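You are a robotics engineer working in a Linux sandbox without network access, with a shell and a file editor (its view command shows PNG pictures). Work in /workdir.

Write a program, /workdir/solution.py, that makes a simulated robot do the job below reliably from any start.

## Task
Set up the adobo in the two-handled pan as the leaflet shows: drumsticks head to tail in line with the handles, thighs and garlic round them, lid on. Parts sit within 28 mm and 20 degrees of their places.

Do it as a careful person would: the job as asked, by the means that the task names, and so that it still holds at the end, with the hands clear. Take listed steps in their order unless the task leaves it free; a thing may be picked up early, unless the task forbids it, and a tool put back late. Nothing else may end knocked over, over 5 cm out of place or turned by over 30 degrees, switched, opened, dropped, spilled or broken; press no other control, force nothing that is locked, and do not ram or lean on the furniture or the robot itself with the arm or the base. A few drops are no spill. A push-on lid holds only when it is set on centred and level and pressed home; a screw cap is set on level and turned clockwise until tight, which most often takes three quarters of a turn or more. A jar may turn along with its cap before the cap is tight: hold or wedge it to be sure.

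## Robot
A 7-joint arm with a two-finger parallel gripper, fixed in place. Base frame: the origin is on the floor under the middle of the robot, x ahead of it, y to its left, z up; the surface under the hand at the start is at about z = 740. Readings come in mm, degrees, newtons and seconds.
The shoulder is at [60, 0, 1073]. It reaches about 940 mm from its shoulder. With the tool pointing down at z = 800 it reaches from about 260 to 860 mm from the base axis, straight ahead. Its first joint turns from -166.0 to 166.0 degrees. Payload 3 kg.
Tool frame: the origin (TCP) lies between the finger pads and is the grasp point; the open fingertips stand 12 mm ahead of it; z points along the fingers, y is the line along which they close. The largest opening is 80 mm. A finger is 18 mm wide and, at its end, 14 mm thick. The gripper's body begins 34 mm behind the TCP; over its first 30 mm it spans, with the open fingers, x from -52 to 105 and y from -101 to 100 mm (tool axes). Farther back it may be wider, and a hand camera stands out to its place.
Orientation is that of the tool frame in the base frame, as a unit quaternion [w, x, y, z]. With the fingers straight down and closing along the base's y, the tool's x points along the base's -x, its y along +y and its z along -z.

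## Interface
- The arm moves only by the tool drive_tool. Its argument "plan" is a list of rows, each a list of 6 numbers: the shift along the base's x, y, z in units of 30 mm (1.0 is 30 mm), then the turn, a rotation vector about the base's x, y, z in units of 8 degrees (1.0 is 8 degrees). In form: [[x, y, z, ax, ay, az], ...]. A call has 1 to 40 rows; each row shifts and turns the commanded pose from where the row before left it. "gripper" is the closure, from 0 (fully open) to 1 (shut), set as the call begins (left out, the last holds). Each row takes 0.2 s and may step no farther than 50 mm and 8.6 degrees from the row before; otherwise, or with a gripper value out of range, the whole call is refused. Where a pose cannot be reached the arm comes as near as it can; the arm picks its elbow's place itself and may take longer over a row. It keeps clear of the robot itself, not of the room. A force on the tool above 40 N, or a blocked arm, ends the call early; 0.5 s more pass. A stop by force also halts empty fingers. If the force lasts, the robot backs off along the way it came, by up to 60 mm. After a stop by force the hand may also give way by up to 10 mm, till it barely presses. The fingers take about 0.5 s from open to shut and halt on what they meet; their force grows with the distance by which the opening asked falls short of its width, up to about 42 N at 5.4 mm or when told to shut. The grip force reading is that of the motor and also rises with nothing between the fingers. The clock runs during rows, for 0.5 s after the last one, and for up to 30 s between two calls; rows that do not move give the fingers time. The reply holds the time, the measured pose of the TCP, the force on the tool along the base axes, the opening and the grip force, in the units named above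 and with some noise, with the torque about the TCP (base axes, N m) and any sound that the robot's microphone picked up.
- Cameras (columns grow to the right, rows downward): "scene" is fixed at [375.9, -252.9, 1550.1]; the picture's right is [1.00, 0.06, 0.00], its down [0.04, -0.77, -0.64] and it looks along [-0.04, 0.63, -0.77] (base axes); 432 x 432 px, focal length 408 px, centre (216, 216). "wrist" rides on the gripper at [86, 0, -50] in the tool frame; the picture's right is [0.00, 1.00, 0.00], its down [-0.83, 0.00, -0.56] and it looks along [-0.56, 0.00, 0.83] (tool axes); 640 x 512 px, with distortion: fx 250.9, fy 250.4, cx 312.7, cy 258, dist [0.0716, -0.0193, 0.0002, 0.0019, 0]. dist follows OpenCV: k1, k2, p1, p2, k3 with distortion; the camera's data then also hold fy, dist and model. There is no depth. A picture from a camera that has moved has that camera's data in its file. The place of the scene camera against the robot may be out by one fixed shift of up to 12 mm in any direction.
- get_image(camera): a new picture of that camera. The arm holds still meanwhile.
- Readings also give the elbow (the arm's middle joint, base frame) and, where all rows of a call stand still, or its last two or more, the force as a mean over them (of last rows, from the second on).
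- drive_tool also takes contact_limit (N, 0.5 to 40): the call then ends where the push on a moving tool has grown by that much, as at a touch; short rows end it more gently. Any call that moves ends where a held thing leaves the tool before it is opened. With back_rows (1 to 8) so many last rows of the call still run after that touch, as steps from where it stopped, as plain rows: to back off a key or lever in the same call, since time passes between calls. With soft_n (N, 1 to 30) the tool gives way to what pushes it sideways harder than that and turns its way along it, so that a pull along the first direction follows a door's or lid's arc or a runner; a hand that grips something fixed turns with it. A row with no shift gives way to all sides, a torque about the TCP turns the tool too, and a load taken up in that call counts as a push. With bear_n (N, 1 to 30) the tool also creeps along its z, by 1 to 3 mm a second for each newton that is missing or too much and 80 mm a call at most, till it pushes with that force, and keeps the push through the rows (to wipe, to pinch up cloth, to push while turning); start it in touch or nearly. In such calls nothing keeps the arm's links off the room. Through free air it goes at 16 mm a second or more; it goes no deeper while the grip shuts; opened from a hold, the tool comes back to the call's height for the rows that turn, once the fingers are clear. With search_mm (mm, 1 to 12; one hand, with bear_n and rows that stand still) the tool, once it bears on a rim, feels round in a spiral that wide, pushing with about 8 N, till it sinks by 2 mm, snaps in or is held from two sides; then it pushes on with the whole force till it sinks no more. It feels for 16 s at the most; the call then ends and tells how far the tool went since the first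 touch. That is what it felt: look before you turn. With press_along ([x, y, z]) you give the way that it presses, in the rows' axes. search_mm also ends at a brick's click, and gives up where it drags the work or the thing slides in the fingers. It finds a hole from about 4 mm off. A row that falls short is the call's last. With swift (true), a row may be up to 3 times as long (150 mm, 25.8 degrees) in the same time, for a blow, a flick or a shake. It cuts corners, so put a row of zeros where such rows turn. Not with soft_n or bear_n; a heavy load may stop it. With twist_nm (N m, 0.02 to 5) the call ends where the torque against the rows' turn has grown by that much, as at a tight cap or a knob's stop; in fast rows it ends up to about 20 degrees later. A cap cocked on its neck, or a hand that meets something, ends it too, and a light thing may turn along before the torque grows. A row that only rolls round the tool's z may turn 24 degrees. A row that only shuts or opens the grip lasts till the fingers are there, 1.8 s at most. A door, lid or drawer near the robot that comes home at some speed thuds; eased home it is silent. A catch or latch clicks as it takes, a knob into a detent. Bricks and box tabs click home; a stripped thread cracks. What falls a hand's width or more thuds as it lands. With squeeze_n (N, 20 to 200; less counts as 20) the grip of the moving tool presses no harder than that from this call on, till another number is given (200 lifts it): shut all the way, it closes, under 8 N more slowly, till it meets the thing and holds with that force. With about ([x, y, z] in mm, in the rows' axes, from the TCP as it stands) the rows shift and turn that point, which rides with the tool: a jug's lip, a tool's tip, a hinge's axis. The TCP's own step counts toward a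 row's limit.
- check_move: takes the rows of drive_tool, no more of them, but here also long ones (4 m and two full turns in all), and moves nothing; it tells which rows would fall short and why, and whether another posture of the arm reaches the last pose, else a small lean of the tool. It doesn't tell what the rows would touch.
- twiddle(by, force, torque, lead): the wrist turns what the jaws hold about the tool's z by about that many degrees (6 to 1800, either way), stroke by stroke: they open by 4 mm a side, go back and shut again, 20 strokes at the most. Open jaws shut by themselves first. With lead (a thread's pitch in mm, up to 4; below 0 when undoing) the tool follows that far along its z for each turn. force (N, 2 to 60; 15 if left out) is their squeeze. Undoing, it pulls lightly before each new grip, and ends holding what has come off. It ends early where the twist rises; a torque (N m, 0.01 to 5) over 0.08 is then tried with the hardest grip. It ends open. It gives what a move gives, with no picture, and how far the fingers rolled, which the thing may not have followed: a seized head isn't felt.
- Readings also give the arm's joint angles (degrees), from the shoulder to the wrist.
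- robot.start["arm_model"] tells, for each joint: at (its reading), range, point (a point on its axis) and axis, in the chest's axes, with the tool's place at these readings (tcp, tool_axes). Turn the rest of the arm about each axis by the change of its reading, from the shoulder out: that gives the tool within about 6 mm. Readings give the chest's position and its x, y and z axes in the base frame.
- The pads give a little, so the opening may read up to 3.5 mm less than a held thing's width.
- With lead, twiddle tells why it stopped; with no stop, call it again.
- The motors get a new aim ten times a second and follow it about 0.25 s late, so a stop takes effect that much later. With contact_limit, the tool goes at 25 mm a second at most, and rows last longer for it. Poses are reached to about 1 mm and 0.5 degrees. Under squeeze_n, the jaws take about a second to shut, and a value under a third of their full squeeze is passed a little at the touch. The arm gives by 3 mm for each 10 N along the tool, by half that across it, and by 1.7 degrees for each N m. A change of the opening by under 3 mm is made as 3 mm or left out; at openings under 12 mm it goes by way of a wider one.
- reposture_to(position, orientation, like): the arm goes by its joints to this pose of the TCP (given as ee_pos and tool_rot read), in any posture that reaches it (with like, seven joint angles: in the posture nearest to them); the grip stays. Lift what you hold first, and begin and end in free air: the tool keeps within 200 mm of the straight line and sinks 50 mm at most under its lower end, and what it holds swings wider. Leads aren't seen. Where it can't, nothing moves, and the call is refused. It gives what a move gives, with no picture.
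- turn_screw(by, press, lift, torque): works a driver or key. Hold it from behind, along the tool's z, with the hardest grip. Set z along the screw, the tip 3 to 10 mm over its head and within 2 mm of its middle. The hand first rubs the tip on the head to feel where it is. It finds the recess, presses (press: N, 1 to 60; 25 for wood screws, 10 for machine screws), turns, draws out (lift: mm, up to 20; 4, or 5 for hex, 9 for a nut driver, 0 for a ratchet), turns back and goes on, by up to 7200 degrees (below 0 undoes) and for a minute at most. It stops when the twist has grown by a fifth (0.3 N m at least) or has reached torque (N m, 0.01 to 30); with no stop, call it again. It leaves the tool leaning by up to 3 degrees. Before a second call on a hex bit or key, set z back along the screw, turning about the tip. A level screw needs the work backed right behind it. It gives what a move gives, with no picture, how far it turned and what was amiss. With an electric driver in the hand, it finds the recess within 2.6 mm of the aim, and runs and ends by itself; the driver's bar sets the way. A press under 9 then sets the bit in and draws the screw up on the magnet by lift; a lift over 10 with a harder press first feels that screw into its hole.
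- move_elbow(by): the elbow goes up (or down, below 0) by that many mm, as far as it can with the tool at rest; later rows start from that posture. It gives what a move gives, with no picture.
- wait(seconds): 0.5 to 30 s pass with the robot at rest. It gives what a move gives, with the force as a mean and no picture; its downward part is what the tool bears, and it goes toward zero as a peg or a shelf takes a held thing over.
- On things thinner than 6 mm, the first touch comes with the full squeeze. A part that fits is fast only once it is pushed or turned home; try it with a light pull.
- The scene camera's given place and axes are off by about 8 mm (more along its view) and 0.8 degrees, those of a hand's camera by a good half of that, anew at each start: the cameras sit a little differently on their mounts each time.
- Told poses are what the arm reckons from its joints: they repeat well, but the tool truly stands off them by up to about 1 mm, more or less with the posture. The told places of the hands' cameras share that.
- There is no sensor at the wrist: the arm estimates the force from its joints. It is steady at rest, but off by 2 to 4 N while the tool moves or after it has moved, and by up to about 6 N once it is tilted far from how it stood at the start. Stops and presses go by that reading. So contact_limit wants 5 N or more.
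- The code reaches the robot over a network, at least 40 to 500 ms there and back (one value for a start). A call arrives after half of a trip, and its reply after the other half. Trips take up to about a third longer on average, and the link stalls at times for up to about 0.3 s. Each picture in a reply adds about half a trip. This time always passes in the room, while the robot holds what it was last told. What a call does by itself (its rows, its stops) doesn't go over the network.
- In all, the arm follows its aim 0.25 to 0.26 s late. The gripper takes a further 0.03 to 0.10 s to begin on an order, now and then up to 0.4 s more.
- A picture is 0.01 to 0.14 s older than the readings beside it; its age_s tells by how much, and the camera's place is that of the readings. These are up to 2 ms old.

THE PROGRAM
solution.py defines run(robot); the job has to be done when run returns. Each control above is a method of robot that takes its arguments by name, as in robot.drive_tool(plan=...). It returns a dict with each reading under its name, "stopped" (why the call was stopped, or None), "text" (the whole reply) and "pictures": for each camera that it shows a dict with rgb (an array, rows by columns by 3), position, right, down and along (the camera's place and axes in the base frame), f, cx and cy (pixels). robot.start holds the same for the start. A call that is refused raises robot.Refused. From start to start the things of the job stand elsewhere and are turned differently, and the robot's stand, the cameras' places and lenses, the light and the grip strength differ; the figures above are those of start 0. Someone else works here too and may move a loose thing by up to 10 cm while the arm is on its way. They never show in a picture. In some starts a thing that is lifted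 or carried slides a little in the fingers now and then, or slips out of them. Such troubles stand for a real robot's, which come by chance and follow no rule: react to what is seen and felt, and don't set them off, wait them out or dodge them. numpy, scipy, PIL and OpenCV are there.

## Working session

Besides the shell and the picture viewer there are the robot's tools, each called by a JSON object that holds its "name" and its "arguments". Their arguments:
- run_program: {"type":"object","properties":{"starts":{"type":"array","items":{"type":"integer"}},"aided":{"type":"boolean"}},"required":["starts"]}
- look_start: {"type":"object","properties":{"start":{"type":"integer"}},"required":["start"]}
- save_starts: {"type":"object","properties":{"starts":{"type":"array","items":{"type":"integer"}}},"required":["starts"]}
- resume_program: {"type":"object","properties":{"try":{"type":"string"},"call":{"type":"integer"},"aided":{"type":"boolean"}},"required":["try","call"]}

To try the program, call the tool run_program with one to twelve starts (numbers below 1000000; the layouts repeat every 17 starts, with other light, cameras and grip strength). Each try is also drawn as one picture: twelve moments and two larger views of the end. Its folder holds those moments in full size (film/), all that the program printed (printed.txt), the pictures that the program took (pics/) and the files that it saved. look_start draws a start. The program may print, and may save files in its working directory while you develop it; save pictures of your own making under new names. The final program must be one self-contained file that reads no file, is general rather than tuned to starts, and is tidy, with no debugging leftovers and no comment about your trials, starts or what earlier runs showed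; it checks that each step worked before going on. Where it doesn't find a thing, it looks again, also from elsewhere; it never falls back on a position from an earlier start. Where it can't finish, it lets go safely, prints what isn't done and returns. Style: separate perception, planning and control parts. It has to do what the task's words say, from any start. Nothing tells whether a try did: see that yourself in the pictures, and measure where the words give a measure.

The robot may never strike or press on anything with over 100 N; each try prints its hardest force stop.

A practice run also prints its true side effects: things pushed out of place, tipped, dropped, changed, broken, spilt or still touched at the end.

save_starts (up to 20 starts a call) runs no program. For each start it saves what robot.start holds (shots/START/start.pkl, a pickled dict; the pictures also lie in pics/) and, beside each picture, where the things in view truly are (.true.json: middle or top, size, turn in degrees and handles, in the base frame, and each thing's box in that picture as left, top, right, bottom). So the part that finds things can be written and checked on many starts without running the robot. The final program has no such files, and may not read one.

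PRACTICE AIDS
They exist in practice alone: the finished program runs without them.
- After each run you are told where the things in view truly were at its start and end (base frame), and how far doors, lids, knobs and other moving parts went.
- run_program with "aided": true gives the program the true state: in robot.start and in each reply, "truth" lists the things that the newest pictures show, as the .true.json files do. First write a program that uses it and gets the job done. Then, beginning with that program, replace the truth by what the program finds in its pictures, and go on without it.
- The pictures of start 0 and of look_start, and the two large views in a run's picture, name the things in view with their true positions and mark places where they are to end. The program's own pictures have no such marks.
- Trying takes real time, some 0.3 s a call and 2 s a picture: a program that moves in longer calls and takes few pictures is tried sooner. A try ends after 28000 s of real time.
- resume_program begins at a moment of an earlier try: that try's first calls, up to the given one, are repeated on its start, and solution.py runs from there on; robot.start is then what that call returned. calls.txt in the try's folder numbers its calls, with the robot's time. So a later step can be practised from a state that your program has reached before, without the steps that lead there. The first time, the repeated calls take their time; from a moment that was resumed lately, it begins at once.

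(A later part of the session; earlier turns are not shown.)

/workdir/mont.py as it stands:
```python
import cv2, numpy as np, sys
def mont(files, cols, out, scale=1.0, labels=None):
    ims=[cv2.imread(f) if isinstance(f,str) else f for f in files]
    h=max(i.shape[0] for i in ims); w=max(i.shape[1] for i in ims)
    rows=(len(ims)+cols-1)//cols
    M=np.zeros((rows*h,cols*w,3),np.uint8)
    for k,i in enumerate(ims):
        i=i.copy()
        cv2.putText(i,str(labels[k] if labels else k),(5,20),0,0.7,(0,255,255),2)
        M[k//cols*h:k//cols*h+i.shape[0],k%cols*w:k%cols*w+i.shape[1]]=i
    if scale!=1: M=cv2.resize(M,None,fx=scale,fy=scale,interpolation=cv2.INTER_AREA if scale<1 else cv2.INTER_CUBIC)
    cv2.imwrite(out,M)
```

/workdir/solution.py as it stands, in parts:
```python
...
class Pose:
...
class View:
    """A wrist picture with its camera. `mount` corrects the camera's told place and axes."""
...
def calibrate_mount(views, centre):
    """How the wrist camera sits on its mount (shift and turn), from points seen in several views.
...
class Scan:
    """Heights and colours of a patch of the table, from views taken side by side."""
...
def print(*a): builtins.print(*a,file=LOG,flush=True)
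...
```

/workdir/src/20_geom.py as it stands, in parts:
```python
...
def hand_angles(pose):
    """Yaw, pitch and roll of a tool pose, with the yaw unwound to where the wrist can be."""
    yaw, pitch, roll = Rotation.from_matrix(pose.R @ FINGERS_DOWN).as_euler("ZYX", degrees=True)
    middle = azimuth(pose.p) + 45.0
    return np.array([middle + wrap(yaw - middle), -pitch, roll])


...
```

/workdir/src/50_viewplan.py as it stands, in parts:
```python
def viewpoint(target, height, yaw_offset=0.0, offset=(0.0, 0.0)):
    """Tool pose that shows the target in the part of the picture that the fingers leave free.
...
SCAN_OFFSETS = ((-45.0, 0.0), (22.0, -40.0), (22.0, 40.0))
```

```bash
cd /workdir
for s in 3 10 12 13 14 15; do echo "== $s"; grep -v "^None" runs/009_start$s/log.txt | sed -E 's/seasoned chicken |whole //; s/^(pan|tray|table) .*/-> \1/' | cut -c1-60 | tr '\n' ';'; echo; grep -E "^(pan|tray|table)" runs/009_start$s/log.txt | tail -2; done; for s in 1 2 4 5 6 7 8 9; do grep "grip 0 " runs/008_start$s/log.txt | awk '{printf "%s/%s ", $3,$4}'; echo; done
```

```text
== 3
thigh 45.6 33.1;-> pan;garlic head 41.2 37.0;-> pan;thigh 45.6 33.8;-> pan;garlic head 41.6 36.9;-> table;drumstick 41.6 34.9;-> tray;drumstick 41.2 34.6;-> pan;drumstick 40.8 34.1;-> pan;
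pan [('stick', 3, 742.0), ('stick', 171, 730.0), ('stick', 171, 730.0), ('thigh', 0, 744.0), ('thigh', 0, 744.0), (' head', 110, -13.0), (' head', 67, 732.0)]
pan [('stick', 171, 730.0), ('stick', 171, 730.0), ('stick', 171, 730.0), ('thigh', 0, 744.0), ('thigh', 0, 744.0), (' head', 110, -13.0), (' head', 67, 732.0)]
== 10
garlic head 41.4 24.6;-> pan;garlic head 41.6 24.8;-> tray;thigh 48.2 24.8;-> pan;thigh 48.4 24.8;-> pan;drumstick 43.2 24.2;-> pan;drumstick 43.2 24.9;-> tray;drumstick 43.2 24.6;-> pan;
tray [('stick', 3, 742.0), ('stick', 3, 742.0), ('stick', 121, 722.0), ('thigh', 23, 737.0), ('thigh', 0, 744.0), (' head', 0, 744.0), (' head', 110, 727.0)]
pan [('stick', 171, 730.0), ('stick', 3, 742.0), ('stick', 121, 722.0), ('thigh', 0, 744.0), ('thigh', 0, 744.0), (' head', 0, 744.0), (' head', 110, 727.0)]
== 12
garlic head 41.4 28.2;-> pan;thigh 47.2 26.0;-> tray;thigh 48.2 28.1;-> pan;garlic head 41.4 28.3;-> pan;drumstick 42.1 26.4;-> tray;drumstick 42.1 27.4;-> pan;drumstick 43.2 27.7;-> pan;
pan [('stick', 3, 742.0), ('stick', 1, 743.0), ('stick', 93, 731.0), ('thigh', 0, 744.0), ('thigh', 0, 744.0), (' head', 0, 744.0), (' head', 0, 744.0)]
pan [('stick', 3, 742.0), ('stick', 171, 730.0), ('stick', 93, 731.0), ('thigh', 0, 744.0), ('thigh', 0, 744.0), (' head', 0, 744.0), (' head', 0, 744.0)]
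== 13
garlic head 41.4 42.5;-> pan;thigh 44.0 36.5;-> tray;thigh 0.0 33.6;-> pan;garlic head 41.2 42.6;-> tray;drumstick 37.6 39.6;-> table;drumstick 39.9 36.3;-> pan;drumstick 0.0 33.0;-> pan;
pan [('stick', 3, 742.0), ('stick', 1, 739.0), ('stick', 3, 742.0), ('thigh', 0, 744.0), ('thigh', 0, 744.0), (' head', 0, 744.0), (' head', 0, 744.0)]
pan [('stick', 3, 742.0), ('stick', 1, 739.0), ('stick', 1, 743.0), ('thigh', 0, 744.0), ('thigh', 0, 744.0), (' head', 0, 744.0), (' head', 0, 744.0)]
== 14
thigh 44.1 34.0;-> pan;garlic head 50.8 0.1;-> pan;thigh 44.4 35.5;-> pan;garlic head 41.2 40.6;-> pan;drumstick 38.0 34.9;-> pan;drumstick 38.0 34.8;-> pan;drumstick 38.3 34.0;-> pan;
pan [('stick', 131, 720.0), ('stick', 3, 742.0), ('stick', 3, 742.0), ('thigh', 161, 727.0), ('thigh', 102, 736.0), (' head', 0, 744.0), (' head', 0, 744.0)]
pan [('stick', 132, 720.0), ('stick', 3, 742.0), ('stick', 92, 730.0), ('thigh', 161, 727.0), ('thigh', 110, 735.0), (' head', 0, 744.0), (' head', 0, 744.0)]
== 15
thigh 47.2 29.1;-> pan;garlic head 41.0 30.7;-> pan;garlic head 41.4 30.7;-> pan;thigh 47.5 29.0;-> pan;drumstick 42.1 29.3;-> tray;drumstick 43.2 30.2;-> tray;drumstick 42.8 30.1;-> table;
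tray [('stick', 12, 736.0), ('stick', 3, 742.0), ('stick', 3, 742.0), ('thigh', 162, 728.0), ('thigh', 0, 744.0), (' head', 0, 744.0), (' head', 0, 744.0)]
table [('stick', 12, 736.0), ('stick', 3, 738.0), ('stick', 3, 742.0), ('thigh', 162, 728.0), ('thigh', 0, 744.0), (' head', 0, 744.0), (' head', 0, 744.0)]
43.2/22.1 43.2/22.1 43.2/22.0 48.4/21.3 48.4/21.5 41.2/22.4 41.2/21.3 39.2/22.0 
43.0/28.8 42.0/25.8 42.5/28.2 47.8/27.0 48.0/27.7 41.5/29.0 41.5/29.4 38.9/33.6 
43.5/21.2 43.5/20.2 43.2/20.3 48.4/21.0 48.4/20.6 41.5/21.1 41.8/21.4 39.1/21.7 
43.0/24.6 43.0/24.2 43.0/24.1 48.2/24.5 48.2/24.8 41.2/24.7 41.2/24.5 39.5/24.8 
42.7/25.6 43.0/26.6 42.7/26.4 47.2/25.4 47.9/26.8 40.9/27.2 40.9/26.8 39.2/27.3 
42.9/28.2 42.9/28.4 42.5/28.4 48.0/27.0 47.6/27.8 41.0/28.0 41.0/27.1 39.0/34.3 
43.3/22.5 43.3/23.1 42.5/22.5 48.4/22.5 48.0/22.7 41.3/23.2 41.3/22.6 39.4/22.9 
43.1/26.2 43.0/25.0 41.9/25.7 48.1/25.3 0.0/4.8 41.5/27.7 41.1/25.8 38.9/39.9 
```

```bash
cd /workdir
cat > build.py <<'E'
import glob,sys
s=''.join(open(f).read() for f in sorted(glob.glob('/workdir/src/*.py')))
open('/workdir/core.py','w').write(s)
if len(sys.argv)>1:
    open('/workdir/solution.py','w').write(s+(open(sys.argv[1]).read() if sys.argv[1]!='final' else ''))
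E
cat > devlib.py <<'E'
import pickle,os,numpy as np,cv2,core
from core import *
from mont import mont
def view(d,mount): return View(d['pic'],Pose(*d['tool']),d['w'],mount)
def load(run):
    D=pickle.load(open(f'runs/{run}/data.pkl','rb'))
    f=f'tmp/mount_{run}.npy'
    if not os.path.exists(f):
        c=[d for d in D if d['tag']=='scan'][0]['centre']
        np.save(f,calibrate_mount([view(d,np.zeros(6)) for d in D[:6]],c))
    return D,np.load(f)
def scans(run):
    D,m=load(run); S=[d for d in D if d['tag']=='scan']
    for i in range(0,len(S)-2,3):
        T={(t['name'],tuple(t['centre'])):t for d in S[i:i+3] for t in d['truth']}
        yield Scan([view(d,m) for d in S[i:i+3]],S[i]['centre']),list(T.values())
def hmap(s):
    c=cv2.applyColorMap(np.uint8(np.clip((s.height-734)*3,0,255)),cv2.COLORMAP_JET); c[~s.known]//=3; return c
RUNS=[f'009_start{s}' for s in (3,10,12,13,14,15)]
E
python3 build.py; python3 - <<'E'
from devlib import *
import time
ims=[]
for r in RUNS:
    t=time.time()
    S=list(scans(r)); print(r,load(r)[1].round(2),(time.time()-t)/8)
    for k in (0,7): ims+=[np.uint8(S[k][0].colour[...,::-1]),hmap(S[k][0])]
mont(ims,4,'tmp/a.png',1.0)
E
```

```text
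009_start3 [-2.12 -8.58 15.   -0.09  0.21  0.18] 1.4505990743637085
009_start10 [ 1.48  3.62 -7.87 -0.46 -0.03 -0.3 ] 1.3531472980976105
009_start12 [ 0.4  -3.91 15.   -0.15  0.16  0.22] 1.3582354187965393
009_start13 [-6.43 -2.39 -0.35  0.14 -0.64  0.29] 1.386380285024643
009_start14 [-1.98 -2.19 15.    0.51  0.11  0.29] 1.3418587744235992
009_start15 [-2.32 -0.61  1.39 -0.03  0.58 -0.35] 1.3766205608844757
```

View /workdir/tmp/a.png

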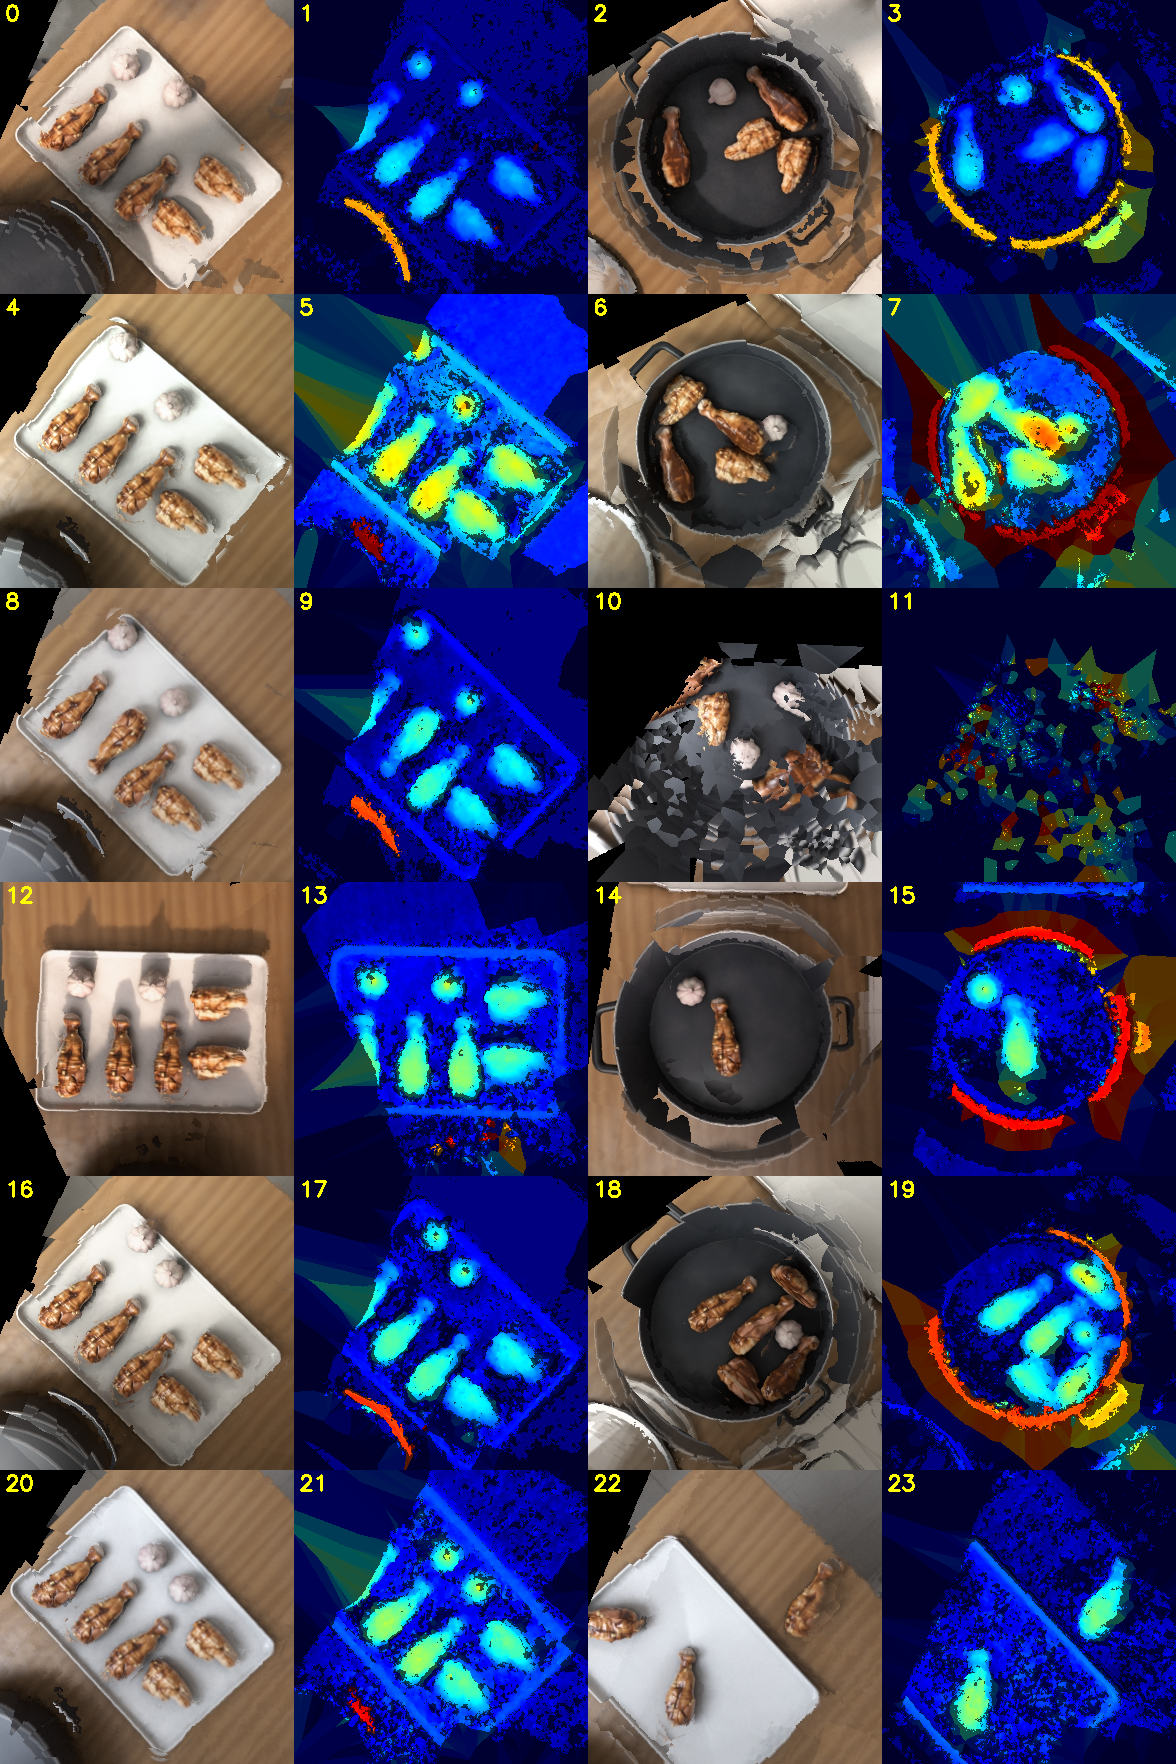

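```bash
cd /workdir; python3 - <<'E'
from devlib import *
np.set_printoptions(precision=1,suppress=True)
D,m=load('009_start12')
for d in D[-7:]:
    p=Pose(*d['tool']); print(d['tag'],p.p,hand_angles(p),d['pic']['position'],d['pic']['age_s'],d['w'], viewpoint(d['centre'],270,0,SCAN_OFFSETS[0]).p if 'centre' in d else '')
E
tail -22 runs/009_start12/calls.txt | cut -c1-200; tail -5 runs/009_start12/log.txt | cut -c1-200
```

```text
scan [337.5 503.7 937.7] [ 56.9 -19.9   0. ] [ 302.7  449.9 1014.7] 0.043 79.9 [335.2 425.7 937.6]
hover [493.8 174.1 829.6] [131.1   0.2  -0.1] [550.3 108.6 880. ] 0.035 65.9 
grip [494.3 174.1 765.7] [131.1  -0.3   0.1] [550.9 109.1 817. ] 0.044 43.2 
held [345.5 410.8 869.8] [112.7   7.5 -34.9] [354.  315.2 899.8] 0.029 43.2 
scan [342.6 412.7 929.6] [ 98.    0.6 -26.1] [332.6 323.4 974.3] 0.038 79.9 [335.2 425.7 937.6]
scan [343.5 413.2 928.6] [ 98.    0.6 -26.1] [333.7 322.4 973.1] 0.035 79.9 [335.2 425.7 937.6]
scan [343.4 412.7 927.8] [ 97.5   0.8 -26.1] [332.5 323.2 972.8] 0.036 79.9 [335.2 425.7 937.6]
118 210.3 s drive_tool
119 210.7 s get_image
120 212.8 s drive_tool
121 213.3 s get_image
122 217.4 s drive_tool
123 219.3 s drive_tool
124 219.7 s get_image
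125 221.2 s drive_tool
126 223.7 s drive_tool
127 225.4 s drive_tool
128 225.9 s get_image
129 228.5 s drive_tool
130 232.3 s drive_tool
131 232.7 s get_image
132 234.6 s drive_tool
133 236.2 s drive_tool
134 238.5 s drive_tool
135 238.9 s get_image
136 240.2 s drive_tool
137 240.6 s get_image
138 242.0 s drive_tool
139 242.4 s get_image
pan [('stick', 3, 742.0), ('stick', 1, 743.0), ('stick', 93, 731.0), ('thigh', 0, 744.0), ('thigh', 0, 744.0), (' head', 0, 744.0), (' head', 0, 744.0)]
seasoned chicken drumstick 43.2 27.7
None
None
pan [('stick', 3, 742.0), ('stick', 171, 730.0), ('stick', 93, 731.0), ('thigh', 0, 744.0), ('thigh', 0, 744.0), (' head', 0, 744.0), (' head', 0, 744.0)]
```

```bash
cd /workdir && ls -la && for f in src/*.py; do echo "#### $f"; cat $f; done
```

```text
total 128
drwxr-xr-x  8 agent agent  4096 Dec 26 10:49 .
drwxr-xr-x 22 root  root   4096 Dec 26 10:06 ..
-rw-r--r--  1 agent agent   253 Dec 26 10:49 build.py
-rw-r--r--  1 agent agent  1899 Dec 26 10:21 carve.py
-rw-r--r--  1 agent agent 16141 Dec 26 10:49 core.py
-rw-r--r--  1 agent agent  3105 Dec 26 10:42 dev_collect.py
-rw-r--r--  1 agent agent   880 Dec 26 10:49 devlib.py
-rw-r--r--  1 agent agent  2278 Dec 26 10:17 explore1.py
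-rw-r--r--  1 agent agent  5216 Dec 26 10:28 explore2.py
-rw-r--r--  1 agent agent  6567 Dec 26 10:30 explore3.py
-rw-r--r--  1 agent agent  3663 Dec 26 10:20 geo.py
-rw-r--r--  1 agent agent  1117 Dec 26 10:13 leaf.py
-rw-r--r--  1 agent agent  1462 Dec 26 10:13 leaf2.py
-rw-r--r--  1 agent agent   636 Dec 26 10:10 mont.py
drwxr-xr-x  2 agent agent  4096 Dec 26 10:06 pics
drwxr-xr-x 22 agent agent  4096 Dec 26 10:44 runs
drwxr-xr-x 19 agent agent  4096 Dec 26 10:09 shots
-rw-r--r--  1 agent agent 19246 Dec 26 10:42 solution.py
drwxr-xr-x  2 agent agent  4096 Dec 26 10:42 src
-rw-r--r--  1 agent agent  1492 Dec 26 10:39 st.py
drwxr-xr-x  3 agent agent  4096 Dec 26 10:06 start0
drwxr-xr-x  2 agent agent  4096 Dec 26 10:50 tmp
#### src/10_base.py
"""Lay out the adobo in the two-handled pan as the leaflet shows, then put the lid on.

Parts of this file: known shapes, geometry, perception, planning, control and the job itself.
Lengths are in mm, angles in degrees and forces in N, all in the robot's base frame unless noted.
"""
from dataclasses import dataclass, field, replace
from itertools import combinations, permutations, product

import cv2
import numpy as np
from scipy import ndimage
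from scipy.optimize import least_squares
from scipy.spatial import cKDTree
from scipy.spatial.transform import Rotation

# ======================================================================================
# Known shapes and places
# ======================================================================================

TABLE_Z = 740.0
FLOOR_Z = TABLE_Z + 4.0             # the inside of the tray and of the pan
RIM_Z = TABLE_Z + 71.0
PAN_FLOOR_RADIUS = 127.0
PAN_INNER_RADIUS = 143.0            # at the rim
PAN_OUTER_RADIUS = 147.0

SHOULDER = np.array([60.0, 0.0, 0.0])
CAMERA_IN_TOOL = np.array([86.0, 0.0, -50.0])
FULL_OPENING = 80.0
#### src/20_geom.py


# ======================================================================================
# Geometry
# ======================================================================================

UP = np.array([0.0, 0.0, 1.0])
FINGERS_DOWN = np.diag([-1.0, 1.0, -1.0])


def turn(axis, degrees):
    """Rotation matrix about the x, y or z axis."""
    return Rotation.from_euler(axis, degrees, degrees=True).as_matrix()


def from_rotvec(degrees):
    return Rotation.from_rotvec(degrees, degrees=True).as_matrix()


def to_rotvec(matrix):
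    return Rotation.from_matrix(matrix).as_rotvec(degrees=True)


def wrap(degrees):
    return (degrees + 180.0) % 360.0 - 180.0


def heading(degrees):
    return np.array([np.cos(np.radians(degrees)), np.sin(np.radians(degrees)), 0.0])


def yaw_of(vector):
    return float(np.degrees(np.arctan2(vector[1], vector[0])))


def at_height(point, z):
    return np.array([point[0], point[1], z], float)


def level_distance(a, b):
    return float(np.hypot(a[0] - b[0], a[1] - b[1]))


def azimuth(point):
    """Direction of a point as seen from the arm's first joint."""
    return yaw_of(at_height(point, 0.0) - SHOULDER)


def hand_axes(yaw, pitch=0.0, roll=0.0):
    """Tool axes. At zero the fingers point down and the camera looks along +x; a positive pitch
    points the fingers away from the camera, and roll leans the hand along its closing line."""
    return turn("z", yaw) @ turn("y", -pitch) @ turn("x", roll) @ FINGERS_DOWN


@dataclass
class Pose:
    p: np.ndarray
    R: np.ndarray

    def __matmul__(self, other):
        return Pose(self.p + self.R @ other.p, self.R @ other.R)

    def inverse(self):
        return Pose(-self.R.T @ self.p, self.R.T)

    def apply(self, points):
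        return np.asarray(points, float) @ self.R.T + self.p

    def shifted(self, by):
        return Pose(self.p + by, self.R)

    def raised_to(self, z):
        return Pose(at_height(self.p, z), self.R)


def hand_angles(pose):
    """Yaw, pitch and roll of a tool pose, with the yaw unwound to where the wrist can be."""
    yaw, pitch, roll = Rotation.from_matrix(pose.R @ FINGERS_DOWN).as_euler("ZYX", degrees=True)
    middle = azimuth(pose.p) + 45.0
    return np.array([middle + wrap(yaw - middle), -pitch, roll])


class Grid:
    """A square raster on a level plane."""

    def __init__(self, centre, half, cell):
        self.cell = cell
        self.origin = np.array(centre[:2], float) - half
        self.size = int(2 * half / cell) + 1
        steps = np.arange(self.size) * cell
        self.x, self.y = np.meshgrid(self.origin[0] + steps, self.origin[1] + steps)

    def points(self, z):
        return np.stack(np.broadcast_arrays(self.x, self.y, z), -1)

    def index(self, points):
        """Row and column of the cells under the points, and whether they lie on the raster."""
        cells = np.rint((points[..., :2] - self.origin) / self.cell).astype(int)
        inside = ((cells >= 0) & (cells < self.size)).all(-1)
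        cells = cells.clip(0, self.size - 1)
        return cells[..., 1], cells[..., 0], inside

    def lookup(self, layer, points, outside):
        row, column, inside = self.index(points)
        return np.where(inside, layer[row, column], outside)

    def top_of(self, points):
        """The highest of the points over each cell, -inf where there is none."""
        row, column, inside = self.index(points)
        top = np.full(self.x.shape, -np.inf)
        np.maximum.at(top, (row[inside], column[inside]), points[inside][:, 2])
        return top

    def distance_to(self, point):
        return np.hypot(self.x - point[0], self.y - point[1])


def disc(radius):
    """Round footprint for filters; the radius is in cells."""
    steps = np.arange(-int(radius), int(radius) + 1)
    return (np.hypot(*np.meshgrid(steps, steps)) <= radius + 1e-6).astype(np.uint8)
#### src/30_view.py


# ======================================================================================
# Perception: pictures, camera calibration and height maps
# ======================================================================================

class View:
    """A wrist picture with its camera. `mount` corrects the camera's told place and axes."""

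    def __init__(self, picture, tool, opening, mount):
        self.rgb = np.ascontiguousarray(picture["rgb"])
        self.tool, self.opening = tool, opening
        axes = np.column_stack([picture["right"], picture["down"], picture["along"]])
        self.told = Pose(np.array(picture["position"], float), Rotation.from_matrix(axes).as_matrix())
        self.K = np.array([[picture["f"], 0.0, picture["cx"]],
                           [0.0, picture.get("fy", picture["f"]), picture["cy"]], [0.0, 0.0, 1.0]])
        self.dist = np.array(picture.get("dist", np.zeros(5)), float)
        self.camera = self.corrected(mount)
        self.free = self._not_hidden_by_hand()

    def corrected(self, mount):
        return self.told @ Pose(mount[:3], from_rotvec(mount[3:]))

    def project(self, points):
        local = (points - self.camera.p) @ self.camera.R
        depth = np.maximum(local[..., 2], 1e-3)
        x, y = (local[..., 0] / depth).clip(-3, 3), (local[..., 1] / depth).clip(-3, 3)
        k1, k2, p1, p2, k3 = self.dist
        r2 = np.minimum(x * x + y * y, 3.0)
        gain = 1 + r2 * (k1 + r2 * (k2 + r2 * k3))
        u = x * gain + 2 * p1 * x * y + p2 * (r2 + 2 * x * x)
        v = y * gain + 2 * p2 * x * y + p1 * (r2 + 2 * y * y)
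        return np.stack([self.K[0, 0] * u + self.K[0, 2], self.K[1, 1] * v + self.K[1, 2]], -1)

    def sample(self, points, image=None):
        """The picture's values at a 2-D array of points, and which of them the camera sees."""
        pixels = self.project(points).astype(np.float32)
        values = cv2.remap(self.rgb if image is None else image, pixels, None, cv2.INTER_LINEAR,
                           borderMode=cv2.BORDER_REPLICATE)
        return values, cv2.remap(self.free, pixels, None, cv2.INTER_NEAREST) > 0

    def _not_hidden_by_hand(self):
        free = np.ones(self.rgb.shape[:2], np.uint8)
        free[-36:] = 0
        for side in (-1, 1):
            corners = [(x, side * (self.opening / 2 + y), z) for x in (-13, 13)
                       for y, z in ((-4, 13), (18, 13), (30, -22), (-4, -34), (30, -34))]
            outline = cv2.convexHull(self.project(self.tool.apply(corners)).astype(np.int32))
            cv2.fillConvexPoly(free, outline, 0)
        return free


def _features(view, grid):
    """Keypoints of the view laid flat on the table: level places, sight lines and descriptors."""
    flat, seen = view.sample(grid.points(FLOOR_Z + 15))
    mask = cv2.erode(seen.astype(np.uint8), disc(8))
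    sift = cv2.SIFT_create(1500, contrastThreshold=0.02)
    keypoints, descriptors = sift.detectAndCompute(cv2.cvtColor(flat, cv2.COLOR_RGB2GRAY), mask)
    if len(keypoints) < 2:
        return None
    places = (np.array([k.pt for k in keypoints]) - 0.25) * grid.cell + grid.origin
    rays = np.column_stack([places, np.full(len(places), FLOOR_Z + 15)]) - view.camera.p
    return places, rays @ view.camera.R / np.linalg.norm(rays, axis=1)[:, None], descriptors


def calibrate_mount(views, centre):
    """How the wrist camera sits on its mount (shift and turn), from points seen in several views.
    Gives None if the views do not agree on enough points."""
    grid = Grid(centre, 400.0, 1.0)
    features = [_features(view, grid) for view in views]
    matches = []
    for i, j in combinations(range(len(views)), 2):
        if features[i] is None or features[j] is None:
            continue
        if np.linalg.norm(views[i].told.p - views[j].told.p) < 40:
            continue
        (places_i, rays_i, marks_i), (places_j, rays_j, marks_j) = features[i], features[j]
        for best, second in cv2.BFMatcher().knnMatch(marks_i, marks_j, 2):
            a, b = best.queryIdx, best.trainIdx
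            if best.distance < 0.75 * second.distance and level_distance(places_i[a], places_j[b]) < 60:
                matches.append((i, j, rays_i[a], rays_j[b]))
    if len(matches) < 100:
        return None
    first, second, rays_first, rays_second = (np.array(column) for column in zip(*matches))

    def misses(mount):
        cameras = [view.corrected(mount) for view in views]
        places, axes = np.array([c.p for c in cameras]), np.array([c.R for c in cameras])
        normal = np.cross(np.einsum("nij,nj->ni", axes[first], rays_first),
                          np.einsum("nij,nj->ni", axes[second], rays_second))
        return ((places[second] - places[first]) * normal).sum(1) / np.linalg.norm(normal, axis=1)

    mount = np.zeros(6)
    for scale in (5.0, 1.0):
        mount = least_squares(lambda m: np.r_[misses(m) / 0.7, m[:3] / 4.0, m[3:] / 0.5], mount,
                              loss="cauchy", f_scale=scale, bounds=([-15] * 3 + [-2] * 3, [15] * 3 + [2] * 3)).x
    return mount if np.median(np.abs(misses(mount))) < 1.0 else None


def _stereo_points(left, right, centre, half):
    """Points on the surfaces that two views both show, within `half` of the centre."""
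    along = right.camera.p - left.camera.p
    baseline = np.linalg.norm(along)
    along = along / baseline
    across = np.cross(UP, along)
    across /= np.linalg.norm(across)
    normal = np.cross(along, across)
    middle = at_height(centre, FLOOR_Z)
    distance = (left.camera.p - middle) @ normal
    lowest, levels = -8, 64
    plane = (middle + np.arange(-half - levels, half + 16.0)[None, :, None] * along
             + np.arange(-half, half + 0.0)[:, None, None] * across)
    images, seen = [], []
    for view in (left, right):
        shade = np.log(cv2.GaussianBlur(view.rgb.astype(np.float32), (0, 0), 0.7) + 12)
        flat, visible = view.sample(plane, shade)
        images.append(((flat - 2.4) * 80).clip(0, 255).astype(np.uint8))
        seen.append(visible)
    matcher = cv2.StereoSGBM_create(lowest, levels, 5, P1=200, P2=1600, disp12MaxDiff=1, preFilterCap=15,
                                    uniquenessRatio=8, speckleWindowSize=60, speckleRange=1,
                                    mode=cv2.STEREO_SGBM_MODE_HH)
    shift = matcher.compute(*images) / 16.0
    row, column = np.nonzero((shift >= lowest) & seen[0])
    shift = shift[row, column]
    both = seen[1][row, (column - shift).astype(int).clip(0, plane.shape[1] - 1)]
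    share = (baseline / (baseline + shift[both]))[:, None]
    return left.camera.p + (plane[row[both], column[both]] - left.camera.p) * share if distance > 0 else np.zeros((0, 3))


class Scan:
    """Heights and colours of a patch of the table, from views taken side by side."""

    def __init__(self, views, centre, half=220.0):
        self.views = views
        self.grid = grid = Grid(centre, half, 1.5)
        layers = np.array([grid.top_of(_stereo_points(a, b, centre, half + 30))
                           for a, b in permutations(views, 2)])
        layers[np.isinf(layers)] = np.nan
        agree = np.abs(layers[:, None] - layers[None]) < 2.5
        best = np.take_along_axis(agree, agree.sum(1).argmax(0)[None, None], 0)[0]
        self.votes = best.sum(0)
        self.known = self.votes >= 3
        height = np.where(best, layers, 0.0).sum(0) / np.maximum(self.votes, 1)
        nearest = ndimage.distance_transform_edt(~self.known, return_distances=False, return_indices=True)
        self.height = height[tuple(nearest)]
        colours, seen = zip(*(view.sample(grid.points(self.height)) for view in views))
        seen = np.array(seen)
        self.in_view = seen.sum(0) >= 2
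        self.colour = (np.array(colours) * seen[..., None]).sum(0) / np.maximum(seen.sum(0), 1)[..., None]
#### src/50_viewplan.py


def viewpoint(target, height, yaw_offset=0.0, offset=(0.0, 0.0)):
    """Tool pose that shows the target in the part of the picture that the fingers leave free.
    The camera stands `height` over the pan's floor, `offset` ahead of and beside its usual place."""
    bearing, reach = azimuth(target), level_distance(target, SHOULDER)
    stand = float(np.clip(reach, 340.0, 560.0))
    lean = from_rotvec(-np.degrees(np.arctan2(reach - stand, height)) * heading(bearing + 90))
    axes = lean @ hand_axes(bearing + yaw_offset, -20.0)
    camera = SHOULDER + (stand + offset[0]) * heading(bearing) + offset[1] * heading(bearing + 90)
    return Pose(at_height(camera, FLOOR_Z + height) - axes @ CAMERA_IN_TOOL, axes)


SCAN_OFFSETS = ((-45.0, 0.0), (22.0, -40.0), (22.0, 40.0))
#### src/60_arm.py


# ======================================================================================
# Control
# ======================================================================================

class Arm:
    """Moves the hand and takes pictures with it."""

    def __init__(self, robot):
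        self.robot = robot
        self.reading = robot.start
        self.mount = np.zeros(6)

    @property
    def pose(self):
        w, x, y, z = self.reading["tool_rot"]
        return Pose(np.array(self.reading["ee_pos"], float), Rotation.from_quat([x, y, z, w]).as_matrix())

    @property
    def opening(self):
        return float(self.reading["grip_width"])

    def _drive(self, rows, **options):
        """Runs the rows; gives the reason if they were cut short."""
        for first in range(0, len(rows), 40):
            self.reading = self.robot.drive_tool(plan=rows[first:first + 40], **options)
            if self.reading["stopped"]:
                return self.reading["stopped"]
        return None

    def _rows_to(self, goal, stride):
        """Rows that swing round the shoulder to the goal, starting and ending gently."""
        start = self.pose
        ends = [np.r_[level_distance(pose.p, SHOULDER), azimuth(pose.p), pose.p[2], hand_angles(pose)]
                for pose in (start, goal)]
        change = ends[1] - ends[0]
        way = np.linalg.norm([change[0], np.radians(change[1]) * max(ends[0][0], ends[1][0]), change[2]])
        count = int(max(way / stride, np.abs(change[3:]).sum() / 7.5)) + 1
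        weights = np.ones(count) if count < 3 else np.r_[0.5, np.ones(count - 1), 0.5]
        rows, last = [], start
        for share in np.cumsum(weights) / weights.sum():
            radius, bearing, z, *angles = ends[0] + share * change
            pose = Pose(SHOULDER + radius * heading(bearing) + z * UP, hand_axes(*angles))
            rows.append([*((pose.p - last.p) / 30.0), *(to_rotvec(pose.R @ last.R.T) / 8.0)])
            last = pose
        return [[float(value) for value in row] for row in rows]

    def move(self, goal, stride=35.0, **options):
        """Goes to the pose; gives the reason if it was stopped on the way."""
        return self._drive(self._rows_to(goal, stride) + [[0.0] * 6], **options)

    def set_opening(self, opening, **options):
        return self._drive([[0.0] * 6] * 3, gripper=float(np.clip(1 - opening / FULL_OPENING, 0, 1)), **options)

    def picture(self):
        picture = self.robot.get_image(camera="wrist")["pictures"]["wrist"]
        return View(picture, self.pose, self.opening, self.mount)
```

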